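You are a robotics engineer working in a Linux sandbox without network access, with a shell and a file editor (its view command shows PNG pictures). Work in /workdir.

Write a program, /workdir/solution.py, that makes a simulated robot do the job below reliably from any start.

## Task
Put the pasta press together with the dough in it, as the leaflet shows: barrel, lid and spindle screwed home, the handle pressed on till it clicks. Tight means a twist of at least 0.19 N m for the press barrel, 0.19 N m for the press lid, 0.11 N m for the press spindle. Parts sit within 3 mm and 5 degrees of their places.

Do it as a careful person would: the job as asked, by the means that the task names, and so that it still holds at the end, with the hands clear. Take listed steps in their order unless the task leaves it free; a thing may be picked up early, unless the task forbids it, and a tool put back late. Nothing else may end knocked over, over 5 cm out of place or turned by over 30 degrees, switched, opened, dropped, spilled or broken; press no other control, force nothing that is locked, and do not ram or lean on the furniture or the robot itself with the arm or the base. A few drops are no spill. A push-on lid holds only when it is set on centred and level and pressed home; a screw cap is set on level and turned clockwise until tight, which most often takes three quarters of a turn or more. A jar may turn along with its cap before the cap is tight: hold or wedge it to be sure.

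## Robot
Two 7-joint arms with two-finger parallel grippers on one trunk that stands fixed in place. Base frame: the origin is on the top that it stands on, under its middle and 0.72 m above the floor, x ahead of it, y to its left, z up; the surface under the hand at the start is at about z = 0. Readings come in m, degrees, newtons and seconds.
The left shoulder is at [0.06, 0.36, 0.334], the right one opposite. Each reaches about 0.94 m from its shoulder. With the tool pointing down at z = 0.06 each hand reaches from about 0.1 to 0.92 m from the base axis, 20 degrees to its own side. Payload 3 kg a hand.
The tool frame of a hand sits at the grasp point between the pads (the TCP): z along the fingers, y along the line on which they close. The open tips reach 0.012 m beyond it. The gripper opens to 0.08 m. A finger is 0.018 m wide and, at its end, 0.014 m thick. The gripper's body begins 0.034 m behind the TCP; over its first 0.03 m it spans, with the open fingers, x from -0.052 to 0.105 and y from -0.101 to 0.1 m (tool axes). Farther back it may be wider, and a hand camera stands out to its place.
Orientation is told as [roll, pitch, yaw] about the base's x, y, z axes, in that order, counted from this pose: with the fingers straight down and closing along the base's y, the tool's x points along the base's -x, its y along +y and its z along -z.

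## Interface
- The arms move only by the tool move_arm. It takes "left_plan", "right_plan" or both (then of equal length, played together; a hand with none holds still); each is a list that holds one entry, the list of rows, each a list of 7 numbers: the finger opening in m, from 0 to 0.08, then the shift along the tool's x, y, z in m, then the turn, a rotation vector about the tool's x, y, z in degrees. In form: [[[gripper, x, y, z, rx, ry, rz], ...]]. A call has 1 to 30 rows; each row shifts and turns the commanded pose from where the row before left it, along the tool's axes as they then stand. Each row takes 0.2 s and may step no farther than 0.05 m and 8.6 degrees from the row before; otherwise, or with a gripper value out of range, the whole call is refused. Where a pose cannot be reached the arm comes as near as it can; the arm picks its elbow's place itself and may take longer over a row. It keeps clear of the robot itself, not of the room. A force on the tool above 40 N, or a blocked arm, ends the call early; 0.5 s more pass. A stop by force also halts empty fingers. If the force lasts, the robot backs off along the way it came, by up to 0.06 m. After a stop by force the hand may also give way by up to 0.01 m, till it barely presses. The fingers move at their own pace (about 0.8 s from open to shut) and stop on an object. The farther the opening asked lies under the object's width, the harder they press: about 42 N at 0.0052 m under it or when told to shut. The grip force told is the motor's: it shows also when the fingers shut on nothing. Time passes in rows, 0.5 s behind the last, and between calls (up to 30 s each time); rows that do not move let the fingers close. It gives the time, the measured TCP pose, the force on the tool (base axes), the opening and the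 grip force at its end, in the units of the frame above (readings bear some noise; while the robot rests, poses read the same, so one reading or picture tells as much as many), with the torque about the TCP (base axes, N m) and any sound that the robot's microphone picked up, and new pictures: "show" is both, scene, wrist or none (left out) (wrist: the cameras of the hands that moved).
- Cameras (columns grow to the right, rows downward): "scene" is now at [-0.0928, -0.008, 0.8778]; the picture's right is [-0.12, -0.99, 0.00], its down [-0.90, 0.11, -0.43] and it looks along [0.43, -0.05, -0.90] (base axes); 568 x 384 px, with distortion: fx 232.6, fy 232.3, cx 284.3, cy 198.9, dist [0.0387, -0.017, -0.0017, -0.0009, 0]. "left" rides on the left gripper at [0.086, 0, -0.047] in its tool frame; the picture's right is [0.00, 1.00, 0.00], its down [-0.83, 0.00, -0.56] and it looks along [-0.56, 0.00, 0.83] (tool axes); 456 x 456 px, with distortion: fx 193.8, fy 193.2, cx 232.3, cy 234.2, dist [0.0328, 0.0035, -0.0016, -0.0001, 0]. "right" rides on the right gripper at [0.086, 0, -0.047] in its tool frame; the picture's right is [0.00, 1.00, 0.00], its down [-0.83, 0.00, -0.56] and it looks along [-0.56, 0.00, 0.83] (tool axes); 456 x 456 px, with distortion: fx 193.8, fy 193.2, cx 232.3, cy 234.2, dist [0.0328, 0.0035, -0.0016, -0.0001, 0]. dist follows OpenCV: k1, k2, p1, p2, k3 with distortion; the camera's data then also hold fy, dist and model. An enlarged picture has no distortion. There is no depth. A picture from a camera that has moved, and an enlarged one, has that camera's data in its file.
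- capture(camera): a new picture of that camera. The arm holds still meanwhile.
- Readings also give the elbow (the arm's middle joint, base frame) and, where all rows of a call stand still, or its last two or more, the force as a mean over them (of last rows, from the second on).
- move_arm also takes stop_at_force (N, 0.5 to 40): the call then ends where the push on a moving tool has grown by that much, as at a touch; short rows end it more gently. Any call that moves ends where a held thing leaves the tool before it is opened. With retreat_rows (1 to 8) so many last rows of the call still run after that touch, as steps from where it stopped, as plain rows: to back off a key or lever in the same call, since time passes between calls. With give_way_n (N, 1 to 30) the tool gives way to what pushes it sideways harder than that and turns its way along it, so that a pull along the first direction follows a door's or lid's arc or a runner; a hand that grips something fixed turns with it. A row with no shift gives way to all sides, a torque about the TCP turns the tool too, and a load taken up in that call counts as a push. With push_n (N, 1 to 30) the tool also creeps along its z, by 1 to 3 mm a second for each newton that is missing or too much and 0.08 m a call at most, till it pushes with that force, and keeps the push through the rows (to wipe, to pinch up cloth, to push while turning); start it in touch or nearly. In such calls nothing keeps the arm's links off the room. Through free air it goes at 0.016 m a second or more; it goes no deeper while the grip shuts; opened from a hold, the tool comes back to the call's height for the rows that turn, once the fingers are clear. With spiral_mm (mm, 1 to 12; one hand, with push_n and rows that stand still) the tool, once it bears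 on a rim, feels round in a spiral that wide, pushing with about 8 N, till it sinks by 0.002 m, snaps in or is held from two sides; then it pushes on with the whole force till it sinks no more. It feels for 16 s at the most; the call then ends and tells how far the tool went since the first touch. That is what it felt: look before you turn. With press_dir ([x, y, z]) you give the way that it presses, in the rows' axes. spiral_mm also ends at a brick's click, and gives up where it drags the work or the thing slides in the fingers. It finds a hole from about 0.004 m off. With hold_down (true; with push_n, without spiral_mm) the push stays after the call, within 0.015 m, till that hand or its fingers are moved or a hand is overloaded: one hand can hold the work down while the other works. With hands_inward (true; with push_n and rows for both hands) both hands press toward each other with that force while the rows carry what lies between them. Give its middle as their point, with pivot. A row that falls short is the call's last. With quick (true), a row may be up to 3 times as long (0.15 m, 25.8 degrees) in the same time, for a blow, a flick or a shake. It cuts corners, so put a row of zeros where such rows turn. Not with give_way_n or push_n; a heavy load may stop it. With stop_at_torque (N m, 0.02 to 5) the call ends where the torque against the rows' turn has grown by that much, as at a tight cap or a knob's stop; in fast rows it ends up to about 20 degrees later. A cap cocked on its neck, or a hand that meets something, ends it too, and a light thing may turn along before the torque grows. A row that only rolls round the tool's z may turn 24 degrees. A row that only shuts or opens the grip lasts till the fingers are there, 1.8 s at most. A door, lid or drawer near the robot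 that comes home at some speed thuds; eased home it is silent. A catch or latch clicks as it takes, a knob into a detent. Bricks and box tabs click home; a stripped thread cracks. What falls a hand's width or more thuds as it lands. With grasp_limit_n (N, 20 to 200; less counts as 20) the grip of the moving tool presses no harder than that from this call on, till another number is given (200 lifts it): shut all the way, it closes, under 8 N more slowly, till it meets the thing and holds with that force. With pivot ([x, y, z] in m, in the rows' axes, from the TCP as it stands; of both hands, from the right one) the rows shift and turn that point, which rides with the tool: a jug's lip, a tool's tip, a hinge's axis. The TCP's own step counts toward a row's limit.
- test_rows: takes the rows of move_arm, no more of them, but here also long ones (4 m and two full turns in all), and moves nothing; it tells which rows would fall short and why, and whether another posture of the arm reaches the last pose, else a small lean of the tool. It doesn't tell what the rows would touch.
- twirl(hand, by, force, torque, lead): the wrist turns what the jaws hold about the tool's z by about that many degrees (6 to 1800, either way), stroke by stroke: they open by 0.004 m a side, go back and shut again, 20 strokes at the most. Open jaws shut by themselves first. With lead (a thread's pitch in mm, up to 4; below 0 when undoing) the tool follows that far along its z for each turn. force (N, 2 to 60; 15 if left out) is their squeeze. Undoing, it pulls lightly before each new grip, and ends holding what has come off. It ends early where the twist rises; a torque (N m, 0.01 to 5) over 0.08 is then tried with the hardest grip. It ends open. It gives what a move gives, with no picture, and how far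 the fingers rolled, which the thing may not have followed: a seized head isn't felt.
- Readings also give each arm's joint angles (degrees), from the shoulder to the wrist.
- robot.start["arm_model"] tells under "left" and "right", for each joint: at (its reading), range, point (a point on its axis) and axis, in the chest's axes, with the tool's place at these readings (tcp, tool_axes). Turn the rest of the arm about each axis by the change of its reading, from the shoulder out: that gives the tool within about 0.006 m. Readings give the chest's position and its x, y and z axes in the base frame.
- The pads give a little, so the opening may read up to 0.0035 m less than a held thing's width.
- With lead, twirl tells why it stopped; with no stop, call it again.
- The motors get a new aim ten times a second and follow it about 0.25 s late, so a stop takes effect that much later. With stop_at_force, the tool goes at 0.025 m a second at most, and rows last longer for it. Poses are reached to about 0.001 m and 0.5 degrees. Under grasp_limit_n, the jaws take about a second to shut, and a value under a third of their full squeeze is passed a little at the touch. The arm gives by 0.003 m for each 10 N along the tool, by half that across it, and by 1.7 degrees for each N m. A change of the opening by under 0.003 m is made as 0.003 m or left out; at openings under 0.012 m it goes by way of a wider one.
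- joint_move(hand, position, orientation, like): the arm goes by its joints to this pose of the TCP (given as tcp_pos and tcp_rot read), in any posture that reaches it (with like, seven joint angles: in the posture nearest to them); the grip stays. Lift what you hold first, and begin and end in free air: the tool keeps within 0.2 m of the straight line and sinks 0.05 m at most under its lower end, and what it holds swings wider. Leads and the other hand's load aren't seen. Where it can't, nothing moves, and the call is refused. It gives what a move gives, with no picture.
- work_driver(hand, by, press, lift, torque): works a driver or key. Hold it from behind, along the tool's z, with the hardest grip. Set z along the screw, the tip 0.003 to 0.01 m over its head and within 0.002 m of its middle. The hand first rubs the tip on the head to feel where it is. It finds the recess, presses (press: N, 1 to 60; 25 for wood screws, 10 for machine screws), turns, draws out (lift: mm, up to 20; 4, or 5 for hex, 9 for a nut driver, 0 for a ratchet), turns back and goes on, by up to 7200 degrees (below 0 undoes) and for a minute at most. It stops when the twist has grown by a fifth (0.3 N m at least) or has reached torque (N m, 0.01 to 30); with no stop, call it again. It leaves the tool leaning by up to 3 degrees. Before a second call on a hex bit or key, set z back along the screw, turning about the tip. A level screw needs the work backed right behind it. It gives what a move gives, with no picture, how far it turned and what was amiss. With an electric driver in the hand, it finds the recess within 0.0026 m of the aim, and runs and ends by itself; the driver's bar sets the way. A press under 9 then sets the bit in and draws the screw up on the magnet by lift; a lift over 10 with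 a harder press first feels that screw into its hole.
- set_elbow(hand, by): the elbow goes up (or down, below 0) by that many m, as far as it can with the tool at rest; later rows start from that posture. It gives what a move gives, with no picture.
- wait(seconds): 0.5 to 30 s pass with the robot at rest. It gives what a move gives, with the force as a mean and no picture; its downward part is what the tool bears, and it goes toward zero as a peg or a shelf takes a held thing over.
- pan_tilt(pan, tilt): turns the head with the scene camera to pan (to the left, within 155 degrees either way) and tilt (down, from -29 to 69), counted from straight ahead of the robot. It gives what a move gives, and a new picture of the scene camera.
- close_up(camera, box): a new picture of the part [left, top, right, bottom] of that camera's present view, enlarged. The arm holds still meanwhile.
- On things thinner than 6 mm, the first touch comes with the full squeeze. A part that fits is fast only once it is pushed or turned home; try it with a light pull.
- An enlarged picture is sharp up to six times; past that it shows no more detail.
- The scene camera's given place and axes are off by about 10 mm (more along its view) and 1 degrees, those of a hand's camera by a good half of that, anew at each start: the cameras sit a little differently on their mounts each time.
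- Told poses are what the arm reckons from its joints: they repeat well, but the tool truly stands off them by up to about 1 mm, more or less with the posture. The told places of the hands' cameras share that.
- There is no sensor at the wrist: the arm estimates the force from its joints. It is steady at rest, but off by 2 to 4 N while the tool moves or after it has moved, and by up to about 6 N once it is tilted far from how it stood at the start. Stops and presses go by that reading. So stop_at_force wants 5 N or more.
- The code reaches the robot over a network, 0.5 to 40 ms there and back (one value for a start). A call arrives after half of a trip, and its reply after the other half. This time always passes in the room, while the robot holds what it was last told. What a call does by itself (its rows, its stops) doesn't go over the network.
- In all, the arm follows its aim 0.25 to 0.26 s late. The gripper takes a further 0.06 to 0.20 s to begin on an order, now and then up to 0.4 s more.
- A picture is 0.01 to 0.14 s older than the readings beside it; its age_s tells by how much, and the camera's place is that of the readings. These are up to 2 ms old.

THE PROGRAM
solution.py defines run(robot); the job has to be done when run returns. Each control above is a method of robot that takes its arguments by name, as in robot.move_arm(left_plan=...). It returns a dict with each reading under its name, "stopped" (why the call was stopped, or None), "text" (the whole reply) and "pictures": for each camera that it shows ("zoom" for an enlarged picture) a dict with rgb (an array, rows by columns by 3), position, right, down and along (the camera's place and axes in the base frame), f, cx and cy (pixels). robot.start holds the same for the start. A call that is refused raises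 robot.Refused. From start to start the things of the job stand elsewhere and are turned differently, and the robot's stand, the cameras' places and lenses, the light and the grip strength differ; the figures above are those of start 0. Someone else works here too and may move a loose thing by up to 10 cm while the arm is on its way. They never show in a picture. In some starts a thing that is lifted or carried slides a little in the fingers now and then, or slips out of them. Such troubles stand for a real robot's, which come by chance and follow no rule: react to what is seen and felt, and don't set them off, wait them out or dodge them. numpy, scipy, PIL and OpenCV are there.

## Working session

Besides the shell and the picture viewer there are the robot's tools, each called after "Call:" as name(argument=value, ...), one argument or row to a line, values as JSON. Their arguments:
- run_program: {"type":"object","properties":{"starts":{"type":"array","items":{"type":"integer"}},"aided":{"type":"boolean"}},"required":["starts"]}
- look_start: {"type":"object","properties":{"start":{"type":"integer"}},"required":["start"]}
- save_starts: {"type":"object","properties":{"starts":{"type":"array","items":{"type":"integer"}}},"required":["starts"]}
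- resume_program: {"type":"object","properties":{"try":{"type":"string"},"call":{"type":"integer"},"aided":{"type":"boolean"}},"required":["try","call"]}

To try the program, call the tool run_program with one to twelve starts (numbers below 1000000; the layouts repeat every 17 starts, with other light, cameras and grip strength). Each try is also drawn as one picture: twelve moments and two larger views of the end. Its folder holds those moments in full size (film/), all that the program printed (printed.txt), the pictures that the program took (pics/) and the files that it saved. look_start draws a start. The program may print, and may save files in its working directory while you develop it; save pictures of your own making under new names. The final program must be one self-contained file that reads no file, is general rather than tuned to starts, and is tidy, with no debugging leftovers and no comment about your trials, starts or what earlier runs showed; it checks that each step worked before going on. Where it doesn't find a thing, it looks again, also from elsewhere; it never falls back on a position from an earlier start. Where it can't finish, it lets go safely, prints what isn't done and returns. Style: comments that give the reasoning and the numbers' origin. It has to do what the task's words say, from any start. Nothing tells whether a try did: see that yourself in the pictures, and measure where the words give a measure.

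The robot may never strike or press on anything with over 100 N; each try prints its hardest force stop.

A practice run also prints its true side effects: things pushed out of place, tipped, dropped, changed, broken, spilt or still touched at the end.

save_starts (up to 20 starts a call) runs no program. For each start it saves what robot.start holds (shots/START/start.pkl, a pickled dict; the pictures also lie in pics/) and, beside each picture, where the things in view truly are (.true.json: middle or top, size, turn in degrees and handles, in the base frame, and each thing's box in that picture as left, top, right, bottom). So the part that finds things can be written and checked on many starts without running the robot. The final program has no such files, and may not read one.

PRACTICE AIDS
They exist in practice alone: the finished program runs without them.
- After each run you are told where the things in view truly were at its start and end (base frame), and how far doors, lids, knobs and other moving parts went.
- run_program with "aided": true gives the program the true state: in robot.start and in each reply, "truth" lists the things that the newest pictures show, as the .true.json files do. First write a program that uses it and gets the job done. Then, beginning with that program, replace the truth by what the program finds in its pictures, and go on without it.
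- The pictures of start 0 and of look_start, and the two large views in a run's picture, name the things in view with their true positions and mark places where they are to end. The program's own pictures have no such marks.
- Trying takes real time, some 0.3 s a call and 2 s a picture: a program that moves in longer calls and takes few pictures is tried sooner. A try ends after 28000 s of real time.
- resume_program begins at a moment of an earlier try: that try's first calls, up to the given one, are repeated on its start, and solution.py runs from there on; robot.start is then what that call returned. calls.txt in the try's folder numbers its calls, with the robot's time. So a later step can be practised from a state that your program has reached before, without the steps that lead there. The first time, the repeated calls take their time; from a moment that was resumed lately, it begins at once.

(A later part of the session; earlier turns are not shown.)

```bash
cd /workdir/dev; cat src/60_arm.py src/65_eye.py src/70_relief.py src/72_parts.py
```

```text
# ---------------------------------------------------------------------- arms

class Trouble(Exception):
    """A step did not go as it should. The job takes it up again from a fresh look."""


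class Hopeless(Exception):
    """Trying again would not help."""


class Hindered(Trouble):
    """An arm did not get where it was sent."""


class Refusal(Trouble):
    """The robot did not take a call."""


class Lost(Trouble):
    """A thing has to be looked for again, first near a spot."""

    def __init__(self, part, spot, why):
        super().__init__(why)
        self.part, self.spot = part, spot


class Link:
    """The line to the robot; it keeps the newest readings, and counts the clicks heard."""

    def __init__(self, robot):
        self.robot, self.reading, self.clicks = robot, robot.start, 0

    def call(self, control, **arguments):
        try:
            reply = getattr(self.robot, control)(**arguments)
        except self.robot.Refused as refusal:
            raise Refusal(f"{control} was refused: {refusal}") from refusal
        if "left_tcp_pos" in reply:
            self.reading = reply
            self.clicks += bool(re.search("heard.*(snap|click)", reply["text"]))
        return reply


class Arm:
    SHORTEST_LEG, LONGEST_LEG = 12, 70  # degrees of any joint in one joint move

    def __init__(self, link, side):
        self.link, self.side = link, side
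        self.asked = min(self.opening, WIDE)  # every row repeats the opening that was last asked for
        self.held = None

    def call(self, control, **arguments):
        """Tells why the call was stopped, if it was. The robot also tells of a loss where a soft
        thing merely gives, so it is the grip that says whether the part is still there."""
        stopped = self.link.call(control, **arguments)["stopped"]
        if self.held and not self.gripping:
            part, self.held = self.held.part, None
            raise Lost(part, self.tool[:3, 3], f"the {part.name} has slipped out of the fingers")
        return None if stopped and "left the tool" in stopped else stopped

    def read(self, name):
        return np.array(self.link.reading[f"{self.side}_{name}"])

    tool = property(lambda self: told_tool(self.link.reading, self.side))
    joints = property(lambda self: self.read("joint angles"))
    opening = property(lambda self: float(self.read("gripper_width")))
    squeeze = property(lambda self: float(self.read("gripper_force")))
    gripping = property(lambda self: self.squeeze > 0.5 and self.opening > 3 * MM)
    force = property(lambda self: self.read("ft_force"))

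    def play(self, steps, **options):
        """Rows from (shift, turn) steps in tool axes. Tells why the call was stopped, if it was."""
        rows = [[float(self.asked), *map(float, step)] for step in steps]
        for i in range(0, len(rows), 30):
            stopped = self.call("move_arm", **{self.side + "_plan": [rows[i:i + 30]]}, **options)
            if stopped:
                return stopped
        return None

    def slide(self, goal, pace=0.01, **options):
        """A straight move at pace m a row; at 0.01, a bump stays well under 100 N."""
        distance, angle = gap(self.tool, goal)
        way = between(self.tool, goal, int(max(distance / pace, angle / 6)) + 2)
        steps = inverse(way[:-1]) @ way[1:]
        return self.play(np.c_[steps[:, :3, 3], Rotation.from_matrix(steps[:, :3, :3]).as_rotvec(degrees=True)],
                         **options)

    def settle(self, goal, within=0.5 * MM, pace=0.01):
        """A straight move through free air; the arm stops up to 1 mm short, so the rest is added."""
        for _ in range(4):
            distance, angle = gap(self.tool, goal)
            if distance < within and angle < within / MM:
                return
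            stopped = self.slide(goal, pace)
            if stopped:
                raise Hindered(f"the {self.side} arm was stopped: {stopped}")
        if gap(self.tool, goal)[0] > within + 2 * MM:
            raise Hindered(f"the {self.side} arm falls short")

    def jaws(self, opening, **options):
        self.asked = float(np.clip(opening, 0, WIDE))
        self.play(np.zeros((2, 6)), **options)

    def swing(self, way):
        """Go through the postures by joint moves. False where the robot refuses to; the arm then
        goes back the way it came, so as not to be left in a tight place."""
        way = [self.joints, *way]
        for i, (start, end) in enumerate(zip(way, way[1:])):
            if not self.leg(start, end):
                all(self.leg(self.joints, back) for back in way[i::-1])
                return False
        return True

    def leg(self, start, end):
        """One joint move. A long one is halved so that it keeps to the way that was checked,
        and so is a refused one: with a load, the robot takes a wrist through its dead point
        only in short steps."""
        span = np.abs(end - start).max()
        if span <= self.LONGEST_LEG:
            tool = tool_poses(self.side, end)[0]
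            angles = Rotation.from_matrix(tool[:3, :3] @ TOOL_DOWN).as_euler("xyz", degrees=True)
            try:
                stopped = self.call("joint_move", hand=self.side, position=tool[:3, 3].tolist(),
                                    orientation=angles.tolist(), like=end.tolist())
            except Refusal:
                if span < self.SHORTEST_LEG:
                    return False
            else:
                if stopped:
                    raise Hindered(f"the {self.side} arm was stopped: {stopped}")
                left = np.abs(self.joints - end).max()
                return self.leg(self.joints, end) if 10 < left < span - 1 and self.link.reading["stopped"] else True
        return self.leg(start, (start + end) / 2) and self.leg((start + end) / 2, end)


# -------------------------------------------------------------- hand cameras

# Where a camera is told to sit, in tool axes; it sees 47 degrees (a cosine of 0.68) round its axis.
CAMERA, CAMERA_AXIS = np.array([[0.086, 0, -0.047], [-0.56, 0, 0.83]])
# The edges of one finger that stand out in its camera's picture, in mm in tool axes with y
# counted from the pad: the pad's back face, its side, the slanting shank and the tip.
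FINGER_EDGES = np.array([
    [(8.87, 0.6, -4.83), (8.87, 7.3, -4.83)], [(-8.83, 0.6, -4.89), (-8.83, 6, -4.89)],
    [(8.22, -0.05, -4.83), (2.52, -0.05, -4.85)], [(-2.48, -0.05, -4.87), (-8.18, -0.05, -4.89)],
    [(8.86, 9.5, -3.87), (8.82, 9.5, 7.03)], [(8.92, 14.33, -3.87), (8.88, 14.33, 7.03)],
    [(9.48, 7.67, -5.37), (9.52, 15.41, -17.37)], [(-9.44, 8.34, -5.43), (-9.4, 14.63, -17.43)],
    [(9.48, 15.29, -5.37), (9.5, 18.89, -10.87)], [(7.75, 2, 11.21), (7.75, 12, 11.21)]])


def hand_shape(opening):
    """What the hand hides from its own camera, with about 1 mm to spare all round."""
    solids = [Block((-26, -102, -110), (24, 102, -33))]
    for half in (0, 180):
        finger = pose(rotation=turn(Z, half)) @ pose(opening / 2 * Y)
        solids += [Block((-10, 0, -6), (10, 15.5, 13), frame=finger),
                   Block((-10.6, -4.5, -42), (10.6, 4.5, 2), frame=finger @ pose((0, 0.0115, -0.005), turn(X, 32))),
                   Block((-13, 8, -35), (13, 40, -27), frame=finger)]
    return Shape(*solids)


class Eye:
    """The camera on one hand."""

    def __init__(self, arm):
        self.arm = arm
        self.lens = arm.link.call("capture", camera=arm.side)["pictures"][arm.side]
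        self.mount = inverse(arm.tool) @ told_camera(self.lens)
        self.cast = None

    def view(self, picture):
        arm = self.arm
        load = [(arm.held.part.shape, arm.tool @ inverse(arm.held.hold.grasp))] if arm.held else []
        return View(picture, arm.tool @ self.mount, [(hand_shape(arm.opening), arm.tool), *load], self.cast)

    def snap(self):
        return self.view(self.arm.link.call("capture", camera=self.arm.side)["pictures"][self.arm.side])

    def enlarged(self, middle, side):
        """A square of the present view; an enlargement shows no more detail past six times."""
        size = np.array(self.lens["rgb"].shape[1::-1])
        side = int(np.clip(side, size.min() / 6, size.min() - 1))
        corner = np.clip(np.subtract(middle, side / 2), 0, size - 1 - side).astype(int)
        reply = self.arm.link.call("close_up", camera=self.arm.side, box=[*corner.tolist(), *(corner + side).tolist()])
        return self.view(reply["pictures"]["zoom"])

    def close_up(self, points, margin):
        """A picture that takes in the points with a margin (m) round them."""
        whole = self.view(self.lens)
        pixels = np.clip(whole.project(points), 0, whole.size)
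        return self.enlarged((pixels.min(0) + pixels.max(0)) / 2,
                             np.ptp(pixels, axis=0).max() + 2 * margin / whole.pixel_size(np.mean(points, 0)))

    def calibrate(self):
        """The camera sits some mm and a degree off its told place. The hand's own open fingers
        are a known pattern in its view, so fitting their edges tells where it truly sits."""
        tool = self.arm.tool
        finger = FINGER_EDGES + [0, self.arm.opening / 2 / MM, 0]
        fingers = [finger, finger * [1, -1, 1]]
        views = [self.close_up(apply(tool, f.reshape(-1, 3) * MM), 0.012) for f in fingers]
        found, agreement = fit_fingers(views, Shape(Wire(np.vstack(fingers))), tool)
        if agreement > 0.5:
            self.mount = inverse(found) @ tool @ self.mount
        return agreement > 0.5


def fit_fingers(views, pattern, tool):
    for view in views:
        view.own = ()
    poses = tool @ pose(np.vstack([np.zeros(3), grid(*[np.arange(-21, 21.1, 1.5) * MM] * 3)]))
    scores = sum(outline_scores(view, pattern, poses, 0.8 * MM, count=60) for view in views)
    freedom = freedom_of([(a, 5 * MM) for a in np.eye(3)], [(a, 2) for a in np.eye(3)])
    fits = [refine(views, pattern, poses[i], freedom, 2 * MM) for i in np.argsort(-scores)[:12:3]]
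    return refine(views, pattern, max(fits, key=lambda fit: fit[1])[0], freedom, 0.5 * MM)
# ------------------------------------------------- what stands on the table

CEILING = 0.27  # nothing on the table is taken to be taller than this


def relief(views):
    """Points on the things that pictures from a few places show, by sweeping a level plane up
    through the scene: where it meets a surface, the pictures laid onto it agree. The last
    picture is the middle one; of two opposite ones the better counts, as one may be blocked."""
    def prepared(view):
        lens = np.array([[view.f[0], 0, view.centre[0]], [0, view.f[1], view.centre[1]], [0, 0, 1]])
        image = np.sqrt(cv2.undistort(view.smoothed(0.7), lens, view.dist))
        # Fine detail alone is compared: the exposure changes from picture to picture.
        return image - cv2.GaussianBlur(image, (0, 0), 3), lens @ view.camera[:3, :3].T

    def from_plane(view, matrix, height):
        return matrix @ np.array([X, Y, height * Z - view.eye]).T

    middle = views[-1]
    images, matrices = zip(*map(prepared, views))
    heights = middle.eye[2] - 1 / np.linspace(1 / (middle.eye[2] + 0.03), 1 / (middle.eye[2] - CEILING), 80)
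    costs = []
    for height in heights:
        back = np.linalg.inv(from_plane(middle, matrices[-1], height))
        unlike = [cv2.GaussianBlur(cv2.transform(cv2.absdiff(images[-1], cv2.warpPerspective(
            image, from_plane(view, matrix, height) @ back, tuple(middle.size.tolist()),
            flags=cv2.INTER_LINEAR | cv2.WARP_INVERSE_MAP)), np.ones((1, 3))), (0, 0), 1.6)
            for view, image, matrix in zip(views[:-1], images, matrices)]
        costs.append(np.minimum(unlike[0], unlike[2]) + np.minimum(unlike[1], unlike[3]))
    costs = np.array(costs)
    best, least = costs.argmin(0), costs.min(0)
    rival = np.where(np.abs(np.arange(len(heights))[:, None, None] - best) > 6, costs, np.inf).min(0)
    sure = (least < 0.62 * rival) & (rival - least > 0.25) & (best < len(heights) - 1)
    # A true surface shows as a patch of like heights; what is left are chance matches.
    levels = np.where(sure, best + 1, 0).astype(np.int16)
    cv2.filterSpeckles(levels, 0, 30, 2)
    # An edge lends its height to the plain ground beside it, so only the edge itself is kept.
    slope = sum(np.abs(cv2.Sobel(images[-1], -1, *d)).sum(2) for d in ((1, 0), (0, 1)))
    row, column = np.nonzero(levels * (slope > 0.5 * cv2.dilate(slope, np.ones((7, 7)))))
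    rays = np.c_[column, row, np.ones(len(row))] @ np.linalg.inv(matrices[-1]).T
    points = middle.eye + rays * ((heights[best[row, column]] - middle.eye[2]) / rays[:, 2])[:, None]
    return points[(rays[:, 2] < -0.5 * np.linalg.norm(rays, axis=1)) & in_sight(middle, points)]


def colour_cast(view):
    """The chroma of the grey table top, which is the commonest one under the camera."""
    ground = view.eye * [1, 1, 0] + grid(*[np.linspace(-0.25, 0.25, 50)] * 2, [0])
    found = sampled(view.chroma(2), view.project(ground[in_sight(view, ground)]))
    cast = np.median(found, 0)
    for _ in range(5):
        cast = np.median(found[np.argsort(np.linalg.norm(found - cast, axis=1))[:len(found) // 3]], 0)
    return cast
# ------------------------------------------------------- the press's parts
# Sizes in mm, measured in close-ups. Each part's z is its axis as it goes into the press,
# counted from its foot.

class Part:
    """A rigid thing: its solids by colour, and the ways in which it can rest on a level top,
    as (tilt about its y, roll about its x, the turn after which it looks the same again)."""

    def __init__(self, name, rests, **coats):
        self.name = name
        self.coats = {colour: Shape(*solids) for colour, solids in coats.items()}
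        self.shape = Shape(*itertools.chain(*coats.values()))
        self.cloud = self.shape.cloud()
        self.rests = []
        for tilt, roll, period in rests:
            rest = pose(rotation=turn(Y, tilt) @ turn(X, roll)) @ pose(-self.shape.middle)
            self.rests.append((shifted(rest, -apply(rest, self.cloud)[:, 2].min() * Z), np.arange(0, period or 1, 10)))


def standing_at(x, profile):
    return Lathe(profile, pose(x * MM * X))


UPRIGHT, UPSIDE_DOWN, LYING = (0, 0, 0), (180, 0, 0), (90, 0, 360)
RING = Lathe([(15.85, 100), (22.56, 100), (22.56, 110), (20.4, 110), (19.33, 108.9), (19.33, 102.1), (15.85, 102.1)])
STAND = Part("stand", [(0, 0, 180)], brass=[RING],
             green=[Block((-85, -70, 0), (85, 70, 12), 1.2), Block((-70, -33, 90), (70, 33, 100), 1)],
             steel=[standing_at(x, profile) for x in (-56, 56) for profile in (
                 [(0, 12), (6, 12), (6, 90), (0, 90)], [(0, 100), (7.5, 100), (7.5, 105), (4, 109), (0, 109)])])
SOCKET = Part("brass ring", [UPRIGHT], brass=[RING])
HOLDER = Part("holder", [(0, 0, 90)], wood=[Block((-29.6, -29.6, 0), (29.6, 29.6, 36), 0.4),
                                            Lathe([(6.5, 35.9), (6.6, 35.9), (6.6, 36), (6.5, 36)])])
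BOARD = Part("board", [(0, 0, 90)], wood=[Block((-37.5, -37.5, 0), (37.5, 37.5, 10), 0.4)])  # too low for the relief
DISC = [(0, 0), (17.85, 0), (18.95, 1.1), (18.95, 14.9), (17.85, 16), (0, 16)]
DIE = Part("die", [UPRIGHT, (90, 0, 180)], bronze=[Lathe(DISC)])
LAID_DIE = Part("die in its ring", [UPRIGHT], bronze=[Lathe(DISC, pose(0.1021 * Z))], brass=[RING])
BARREL = Part("barrel", [(92.6, 0, 360), UPRIGHT, UPSIDE_DOWN],
              brass=[Lathe([(23.3, 0), (26.2, 0), (27, 0.8), (27, 13.5), (23.4, 16.2), (23.4, 83), (22.8, 95),
                            (20.5, 95), (20.5, 11), (23.3, 11)])])
ROLL = [(0, 0), (16, 0), (17.4, 1.4), (17.4, 48.6), (16, 50), (0, 50)]
DOUGH = Part("dough", [UPRIGHT, (90, 0, 180)], dough=[Lathe(ROLL)])
PISTON = Part("piston", [UPRIGHT, LYING, UPSIDE_DOWN, (128, 0, 360)],
              blue=[Lathe([(0, 0), (18.1, 0), (19.1, 1), (19.1, 11.1), (18.1, 12.1), (7.9, 12.1), (7.9, 25.1),
                           (7, 26), (0, 26)])])
LID = Part("lid", [UPRIGHT, UPSIDE_DOWN, LYING, (132, 0, 360)],
           brass=[Lathe([(23.5, 0), (26.7, 0), (27.7, 1), (27.7, 17.1), (26.7, 18.1), (13, 18.1), (13, 33.2),
                         (12, 34.2), (7.8, 34.2), (6.5, 32.9), (6.5, 12), (23.5, 12)])])
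# The square on the spindle's head may stand at any angle, so for finding it, it is taken as round.
# From afar the shank is a plain rod; from near by it shows ridges 4 mm apart.
SHANK, COLLAR = [(0, 0), (4.5, 0), (5.5, 1), (5.5, 70)], [(12.75, 70), (12.75, 81.9)]
HEAD = [*COLLAR, (5, 81.9), (5, 93.7), (0, 93.7)]
PEG = Block((-4.5, -4.5, 81), (4.5, 4.5, 93.8), 0.15)
SPINDLE = Part("spindle", [(84, 0, 360)], thread=[Lathe([*SHANK, *HEAD])])
RIDGED = Shape(Lathe([(0, 0), *((6 if z % 4 else 4.75, z) for z in range(0, 71, 2)), *HEAD]))
SQUARED = Shape(Lathe([*SHANK, *COLLAR, (0, 81.9)]), PEG)
SQUARE = Part("square", [(0, 0, 90)], steel=[Lathe([(0, 70), *COLLAR, (0, 81.9)]), PEG])
HANDLE = Part("handle", [(0, roll, 180) for roll in (0, 90, 180, 270)],
              steel=[Block((-12.9, -10.9, 0), (12.9, 10.9, 18.8), 0.3)],
              wood=[Lathe([(0, 12.9), (5.9, 12.9), (8.7, 30), (8.7, 67), (6.9, 68.8), (0, 68.8)],
                          pose(0.0095 * Z, turn(Y, end))) for end in (-90, 90)])
HOLE = Shape(Wire([[turn(Z, a) @ (4.8, y, 0) for y in (-4, 4)] for a in range(0, 360, 90)]))


@functools.cache
def squeezed(opening):
    """In the jaws the dough flattens along its whole length, to 0.6 mm more than they read."""
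    return Part("dough", [UPRIGHT], dough=[Lathe(ROLL, np.diag([1, min((opening + 0.6 * MM) / 0.0348, 1), 1, 1]))])
```

```bash
cd /workdir/dev; cat src/76_holds.py src/80_scene.py src/82_moving.py
```

```text
# ------------------------------------------------- ways to hold each part

class Hold(NamedTuple):
    grasp: np.ndarray  # the tool's pose in the part's frame
    width: float
    cost: float = 0.0  # set against the merit of the postures that it allows


class Held(NamedTuple):
    part: Part
    hold: Hold


def across(width, *rows):
    """Holds across a round part, from rows of (height on its axis, tilt from its top, how far the
    TCP stays short of the axis, cost), in mm and degrees. A tilted hold comes in two: with the
    camera toward the part's foot, where it sees best what that meets, and away from it."""
    return [Hold(pose(height * MM * Z, turn(Y, sign * tilt) @ TOOL_DOWN) @ pose(-short * MM * Z), width * MM,
                 cost + 0.4 * (sign > 0))
            for height, tilt, short, cost in rows for sign in ((-1, 1) if tilt % 180 else (-1,))]


def along_handle(width, x, tilts, cost):
    """Holds across the handle at x mm from its middle, from all four sides."""
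    return [Hold(pose((x * MM, 0, 0.0095), turn(X, roll) @ turn(Y, tilt) @ TOOL_DOWN) @ pose(-0.0045 * Z),
                 (width[roll % 180 // 90]) * MM, cost + abs(tilt) / 100)
            for roll in (0, 90, 180, 270) for tilt in tilts]


# The pads span -5 to 12 mm along the tool and the palm begins at -34: the heights keep the tips
# off the table and the part off the palm.
HOLDS = {
    DIE: across(37.9, (17.5, 0, 0, 0), (12, 25, 4, 0.2), (11, 45, 6, 0.4), (11, 65, 5, 0.5), (8, 90, 3, 0.5)),
    BARREL: across(46.8, (82, 0, 0, 0), (79, 35, 2, 0.1), (78, 45, 2, 0.05), (75, 55, 3, 0), (71, 65, 4, 0.1),
                   (62, 78, 4, 0.3), (45, 90, 3, 0.6)) + across(54, (10, 180, 0, 0.3), (7, 135, 3, 0.5)),
    DOUGH: across(34.8, (46, 0, 0, 0), (42, 25, 3, 0.1), (38, 45, 3, 0.1), (37, 60, 3, 0.3), (34, 75, 3, 0.4),
                  (25, 90, 3, 0.4)),
    PISTON: across(15.8, (26, 0, 0, 0), (24, 25, 4.5, 0.3), (23.5, 45, 7, 0.5), (21, 90, 0, 0.5))
    + across(38.2, (14.5, 0, 0, 0.3), (10, 25, 6, 0.4), (9, 45, 8, 0.4), (6, 90, 4, 0.5), (3, 135, 6, 0.5), (0, 180, 0, 0.3)),
    LID: across(55.4, (16, 0, 0, 0), (12, 25, 4, 0.3), (11, 45, 6, 0.5), (9, 90, 3, 0.5), (7, 135, 6, 0.5), (5, 180, 0, 0.3))
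    + across(26, (32, 0, 0, 0.4)),
    SPINDLE: across(25.7, (78, 0, 0, 0), (75.5, 40, 5, 0.1), (75.5, 52, 4.5, 0), (75.5, 65, 4, 0.05), (75.5, 78, 4, 0.1))
    + across(12, (35, 90, 5.5, 0.5), (25, 125, 8, 0.6)),
    HANDLE: along_handle((21.8, 18.8), 0, (0, -20, 20), 0) + along_handle((17.4, 17.4), 55, (0, 35), 0.5)
    + along_handle((17.4, 17.4), -55, (0, -35), 0.5),
}
# For tight places. The last of the spindle's pinches the faces of its collar, with the tips 1.2 mm over the shank.
SPARE_HOLDS = {
    BARREL: across(46.8, (82, 20, 1, 0.4), (84, 62, 4, 0.4), (84, 80, 4, 0.5), (50, 80, 2, 0.5), (30, 80, 2, 0.6),
                   (30, 105, 3, 0.8)) + across(54, (7, 80, 4, 0.7), (7, 110, 4, 0.8), (8, 158, 2, 0.6)),
    DOUGH: across(34.8, (40, 60, 3, 0.3), (38, 82, 3, 0.4), (28, 82, 3, 0.4)),
    SPINDLE: across(25.7, (76, 90, 4, 0.2), (76, 110, 4, 0.5))
    + across(12, (55, 65, 6.5, 0.5), (55, 90, 5.5, 0.4), (35, 70, 6.5, 0.6), (12, 90, 5.5, 0.8), (12, 120, 7.5, 0.8))
    + [Hold(pose(0.076 * Z, turn(Y, 90) @ turn(Z, half) @ TOOL_DOWN) @ pose(-0.0192 * Z), 0.0119, 1.0) for half in (90, 270)],
    HANDLE: along_handle((17.4, 17.4), 38, (0, 20), 0.5) + along_handle((17.4, 17.4), -38, (0, -20), 0.5),
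}
STAND_OFF, HOVER, LIFT = 0.07, 0.025, 0.04  # before a grasp, over a seat, after a grasp or letting go
CLEARANCE = 0.016  # the jaws open this much wider than what they take or let go


def ends(part, at):
    """The die and the dough are the same either way up."""
    return [at, at @ pose(2 * part.shape.middle, turn(X, 180))][:1 + (part in (DIE, DOUGH))]


def alike(part, at, step=15):
    """The poses that are the same as this one, as far as holding the part goes. For a round
    part that lies, these have y level or nearly so: the jaws close along it."""
    if part is HANDLE:
        return [at, at @ pose(rotation=turn(Z, 180))]
    found = []
    for end in ends(part, at):
        axis = end[:3, 2]
        if abs(axis[2]) > 0.9:
            sides = turn(Z, np.arange(0, 360, step)) @ Y
        else:
            sides = turn(axis, np.add.outer((0, 180), 0.8 * np.arange(-45, 46, step)).ravel()) @ np.cross(Z, axis)
        for x in unit(np.cross(sides, axis)):
            found.append(pose(end[:3, 3], np.array([x, np.cross(axis, x), axis]).T))
    return found


def lowest_finger(tool, opening):
    """The height of the fingers' lowest point; the tips' corners stand out of their balls."""
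    tips = grid((-0.009, 0.009), np.array([-1, 1]) * (opening / 2 + 0.014), [TIP])
    balls = np.vstack([hand_balls(opening)[len(PALM_BALLS):], np.c_[tips, np.zeros(4)]])
    return (apply(tool, balls[:, :3])[..., 2] - balls[:, 3]).min(-1)


def off_table(tools, opening):
    """Raised until the tips clear the table by more than the 1 mm that a tool may stand off its told place."""
    return shifted(tools, np.maximum(1.5 * MM - lowest_finger(tools, opening), 0)[..., None] * Z)


def backed(tool, by):
    return tool @ pose(-by * Z)


class Seat(NamedTuple):
    """Where a part is put, upright, on the axis of its base (the stand, the holder or a spot
    on the table). Heights are those of the part's foot."""
    mouth: float  # where it begins to enter
    rest: float  # where it rests when let go
    home: float  # where it ends, screwed or pressed
    guide: Optional[Part] = None  # what it is aimed by
    inside: float = 0.0  # how deep it has to be in a bore that the fingers cannot enter
    lead: float = 0.0  # mm a turn
    twist: float = 0.0  # N m that count as tight
    doubt: float = 0.003  # how far off a picture may tell its height there

    @property
    def turns(self):
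        return (self.rest - self.home) / (self.lead * MM)


# In the leaflet's order.
SEATS = {
    DIE: Seat(0.110, 0.1021, 0.1021, SOCKET, inside=0.002),
    BARREL: Seat(0.118, 0.106, 0.100, LAID_DIE, lead=2, twist=0.19),
    DOUGH: Seat(0.195, 0.118, 0.118, BARREL, inside=0.015, doubt=0.006),
    PISTON: Seat(0.195, 0.168, 0.168, BARREL, inside=0.008),
    LID: Seat(0.195, 0.189, 0.183, BARREL, lead=2, twist=0.19),
    SPINDLE: Seat(0.217, 0.210, 0.194, LID, lead=4, twist=0.11, doubt=0.007),
    HANDLE: Seat(0.2878, 0.277, 0.276, SQUARE),
}
OWNER = {SOCKET: STAND, LAID_DIE: STAND, SQUARE: SPINDLE}  # guides that are only a piece of a thing
IN_HOLDER = Seat(0.036, 0.005, 0.005, HOLDER, inside=0.02)
ON_SPOT = Seat(0.0, 0.0, 0.0)


def release_height(seat, hold):
    """How low the part's foot is brought before it is let go, or None where the hold does not allow it."""
    if not seat.inside:
        return seat.rest
    depth = min(lowest_finger(hold.grasp, hold.width) - 1.5 * MM, seat.mouth - seat.rest, 0.032)
    return seat.mouth - depth if depth >= seat.inside else None


def steep(sight):
    """Does a camera look down on a rim enough (20 degrees) to tell its distance?"""
    return unit(sight)[2] > 0.34


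def lookout(part, hold, seat):
    """The nearest pose, from that over the seat, at which the hand's camera sees the seat's guide
    past the fingers and the part. A hand that lies low has to nod for that."""
    over = shifted(hold.grasp, (seat.mouth + HOVER) * Z)
    top = seat.guide.shape.bounds[1, 2]
    rim = seat.guide.cloud[seat.guide.cloud[:, 2] > top - 0.013] + (seat.mouth - top) * Z
    rim = np.vstack([rim, rim * [1.4, 1.4, 1]])  # an outline shows only against what is round it
    hand, nod, tried = hand_shape(hold.width), np.sign(-over[2, 0]), []
    tries = grid((0, 20, 40), (0, 0.035, 0.06), (0.03, 0.06, 0, -0.03), (0, 0.03, 0.06))
    for pitch, aside, back, up in tries[np.argsort(tries[:, 0] / 500 + np.linalg.norm(tries[:, 1:] - [0, 0.03, 0], axis=1))]:
        tool = shifted(over @ pose((0, aside, -back), turn(Y, nod * pitch)), up * Z)
        if apply(tool @ inverse(hold.grasp), part.cloud)[:, 2].min() < seat.mouth + HOVER - 2 * MM:
            continue
        points = apply(inverse(tool), rim)
        seen = ((unit(points - CAMERA) @ CAMERA_AXIS > 0.68) & ~hand.hides(points, CAMERA)
                & ~part.shape.hides(apply(hold.grasp, points), apply(hold.grasp, CAMERA)))
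        tried.append((seen.mean() * (1 if steep(apply(tool, CAMERA) - seat.mouth * Z) else 0.3), tool))
        if tried[-1][0] > 0.85:
            break
    return inverse(over) @ max(tried, key=lambda t: t[0])[1]


def serves(part, hold):
    """Can the part go into the press in this hold? The spindle has to be turned and the handle
    pressed without letting go, so these are held from straight above."""
    tilt, aside = angle_between(hold.grasp[:3, 2], -Z), np.hypot(*hold.grasp[:2, 3])
    if part is SPINDLE:
        return tilt < 3 and aside < 2 * MM
    if part is HANDLE:
        return tilt < 25 and aside < 8 * MM
    return tilt < 85 and release_height(SEATS[part], hold) is not None
# ------------------------------------------------------ what is known of the table

class Scene:
    """Where the things were last seen, and the relief of everything else."""

    MAP_CELL, MAP_CORNER, MAP_SIZE = 5 * MM, np.array([-0.2, -1.1]), (220, 440)

    def __init__(self):
        self.loose = {}  # the stand, the holder and the parts that are not in the press: their poses
        self.fitted = {}  # the parts in the press: the heights of their feet
        self.hole = None  # which way the hole in the handle faces, once that has been looked at
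        self.reliefs = {}  # by vantage
        self.cells = self.MAP_CORNER + (grid(*map(np.arange, self.MAP_SIZE)) + 0.5) * self.MAP_CELL
        self.seen = np.zeros(len(self.cells), bool)
        self.rough = np.zeros((0, 3))

    def on_axis(self, height):
        return shifted(self.loose[STAND], height * Z)

    def things(self, *but):
        press = {part: self.on_axis(height) for part, height in self.fitted.items() if STAND in self.loose}
        return [(part, at) for part, at in {**self.loose, **press}.items() if part not in but]

    def shapes(self, *but):
        return [(part.shape, at) for part, at in self.things(*but)]

    def points(self, *but):
        return np.vstack([self.rough] + [apply(at, part.cloud) for part, at in self.things(*but)])

    def crowded(self, part, at, things):
        """Would the part reach well into one of the things?"""
        body = apply(at, part.cloud[::7])
        return any(thing.shape.holds(apply(inverse(place), body)).mean() > 0.12
                   or np.linalg.norm(apply(place, thing.shape.middle) - apply(at, part.shape.middle)) < 0.01
                   for thing, place in things)

    def add_relief(self, vantage, views, robot):
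        """Keep what stands out over the table's noise (7 mm), but not the robot (balls) and the
        known things: those have exact shapes, and some will move."""
        points = relief(views)
        points = points[(points[:, 2] > 7 * MM) & (np.abs(points[:, 1] - vantage[1]) < 0.34)]
        points = points[ball_gaps(points[:, None], np.zeros(1), robot[:, :3], robot[:, 3]) > 0.03]
        self.reliefs[vantage] = points
        self.seen |= in_sight(views[-1], np.c_[self.cells, np.zeros(len(self.cells))])
        known = np.vstack([[[-1, 0, 0]]] + [apply(at, part.cloud) for part, at in self.things()])
        solid, plan = cKDTree(known), cKDTree(known[:, :2])
        heights = np.zeros(self.MAP_SIZE)
        for key, points in self.reliefs.items():
            # Highlights on metal seem to lie at any depth, so all over a thing's plan view goes, too.
            points = points[(solid.query(points, distance_upper_bound=0.03)[0] > 0.02)
                            & (plan.query(points[:, :2], distance_upper_bound=0.03)[0] > 0.008)]
            self.reliefs[key] = points
            cells = ((points[:, :2] - self.MAP_CORNER) / self.MAP_CELL).astype(int)
            inside = ((cells >= 0) & (cells < self.MAP_SIZE)).all(1)
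            np.maximum.at(heights, tuple(cells[inside].T), points[inside, 2])
        # The arm's shadow moves between the pictures and shows as low thin lines, and a chance match
        # as a speck. So a low thing has to be 2 cm broad, and a higher one cover six cells.
        heights = ndimage.grey_closing(heights, 3)
        patches = ndimage.label(heights > 0.018, np.ones((3, 3)))[0]
        real = (patches > 0) & (np.bincount(patches.ravel())[patches] >= 6)
        heights = np.where(real, heights, ndimage.grey_opening(heights, 4)) - 3 * MM
        # Ahead of the robot, ground that no picture has shown counts as built up. So does the table's
        # back, behind the leaflets: a long edge such as a sill looks alike all along, and shows only in patches.
        heights.flat[self.cells[:, 0] > np.where(self.seen, 0.7, 0.45)] = CEILING
        tops, feet = heights.ravel(), ndimage.minimum_filter(heights, 3).ravel()
        self.rough = np.vstack([np.c_[self.cells, tops - down][tops - down > np.maximum(feet - MM, 0)]
                                for down in np.arange(0, CEILING, 8 * MM)])

    def spots(self, part, count=5):
        """Bare places for setting the part down: near the stand, apart from each other."""
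        spots = grid(np.arange(0.15, 0.56, 0.02), np.arange(-0.7, 0.71, 0.02), [0])
        room = cKDTree(self.points(part)[:, :2]).query(spots[:, :2])[0] - part.shape.bounds[1, 0]
        for shoulder in SHOULDER.values():
            room[np.linalg.norm(spots[:, :2] - shoulder[:2], axis=1) < 0.2] = 0
        merit = 4 * np.minimum(room, 0.06) - np.linalg.norm(spots - self.loose[STAND][:3, 3], axis=1)
        found = []
        for i in np.argsort(-merit):
            if room[i] > 0.022 and len(found) < count and all(np.linalg.norm(spots[i] - s) > 0.09 for s in found):
                found.append(spots[i])
        return [pose(spot) for spot in found]
# --------------------------------------------------------- moving the two arms

# The idle arm waits folded, with its hand high and out to its own side.
PARKED = np.array([-50.0, -35, 0, 130, 0, 75, -45])
NO_LOAD = np.zeros((0, 4))


def load_balls(held):
    if not held:
        return NO_LOAD
    points = apply(inverse(held.hold.grasp), held.part.shape.cloud(0.012))
    return np.c_[points, np.full(len(points), 0.006)]


class Move(NamedTuple):
    merit: float
    choice: int  # which of the strokes offered
    stroke: np.ndarray
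    joints: np.ndarray


class Mover:
    """Plans for one arm at a time, with the other one parked."""

    def __init__(self, link, scene):
        self.scene = scene
        self.arms = [Arm(link, side) for side in SHOULDER]
        self.active, self.posture = None, None  # the arm that set out last, and where to
        self.floor = CEILING  # until the table has been surveyed, the arms keep above all that may be on it
        # After a failure, chance is added to the merits so that something else is tried.
        self.restless, self.chance = 0.0, np.random.default_rng(0)
        self.shunned = {arm: [] for arm in self.arms}
        self.mishaps = []  # tool poses at which a grasp went wrong

    @property
    def carrier(self):
        return next((arm for arm in self.arms if arm.held), None)

    def partner(self, arm):
        return self.arms[arm is self.arms[0]]

    def space(self, arm, but=(), beside=None, load=NO_LOAD):
        """The arm's room beside the other arm's balls, by default those of its parked posture."""
        beside = robot_balls(self.partner(arm).side, PARKED) if beside is None else beside
        return Space(arm.side, self.scene.points(*but), beside + [0, 0, 0, SELF_MARGIN], load, self.floor,
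                     self.shunned[arm])

    def moves(self, space, strokes, opening, costs=0.0, **options):
        """The strokes that the arm can make, the best first."""
        strokes = np.array(strokes)
        if not len(strokes):
            return []
        arm = self.arms[space.side == "right"]
        merits, joints = space.rate(strokes, opening, arm.joints, **options)
        merits = merits - costs - self.restless * self.chance.random(len(strokes))
        merits[lowest_finger(strokes.reshape(-1, 4, 4), opening).reshape(len(strokes), -1).min(1) < -1.2 * MM] = -np.inf
        return [Move(merits[i], i, strokes[i], joints[i]) for i in np.argsort(-merits) if np.isfinite(merits[i])]

    def either(self, moves_of):
        """The arm with the better moves, and those; the one that is out already saves time."""
        options = [(arm, moves_of(arm)) for arm in self.arms]
        return max(options, key=lambda o: o[1][0].merit + 0.7 * (o[0] is self.active) if o[1] else -np.inf)

    def reach(self, arm, joints):
        """Take the arm to a posture by a way that is clear; False where there is none."""
        partner = self.partner(arm)
        beside = np.vstack([robot_balls(partner.side, partner.joints), placed(partner.tool, load_balls(partner.held))])
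        space = self.space(arm, beside=beside, load=load_balls(arm.held))
        way = space.path(arm.joints, joints, arm.opening, self.chance)
        return bool(way) and arm.swing(way)

    def park(self, arm):
        if gap(arm.tool, tool_poses(arm.side, PARKED)[0])[0] > 0.02 and not self.reach(arm, PARKED):
            raise Trouble(f"the {arm.side} arm has no way to its side")

    def begin(self, arm, moves, alone=True):
        """Bring the hand to the start of the first of the moves to which there is a way."""
        if alone:
            self.park(self.partner(arm))
        self.active = arm
        for move in moves[:4]:
            self.posture = move.joints
            if self.reach(arm, move.joints):
                arm.settle(move.stroke[0], 1.5 * MM)
                return move
            self.shun()
        raise Trouble(f"the {arm.side} arm finds no way")

    def shun(self):
        if self.posture is not None:
            self.shunned[self.active].append(self.posture)
        self.posture = None
```

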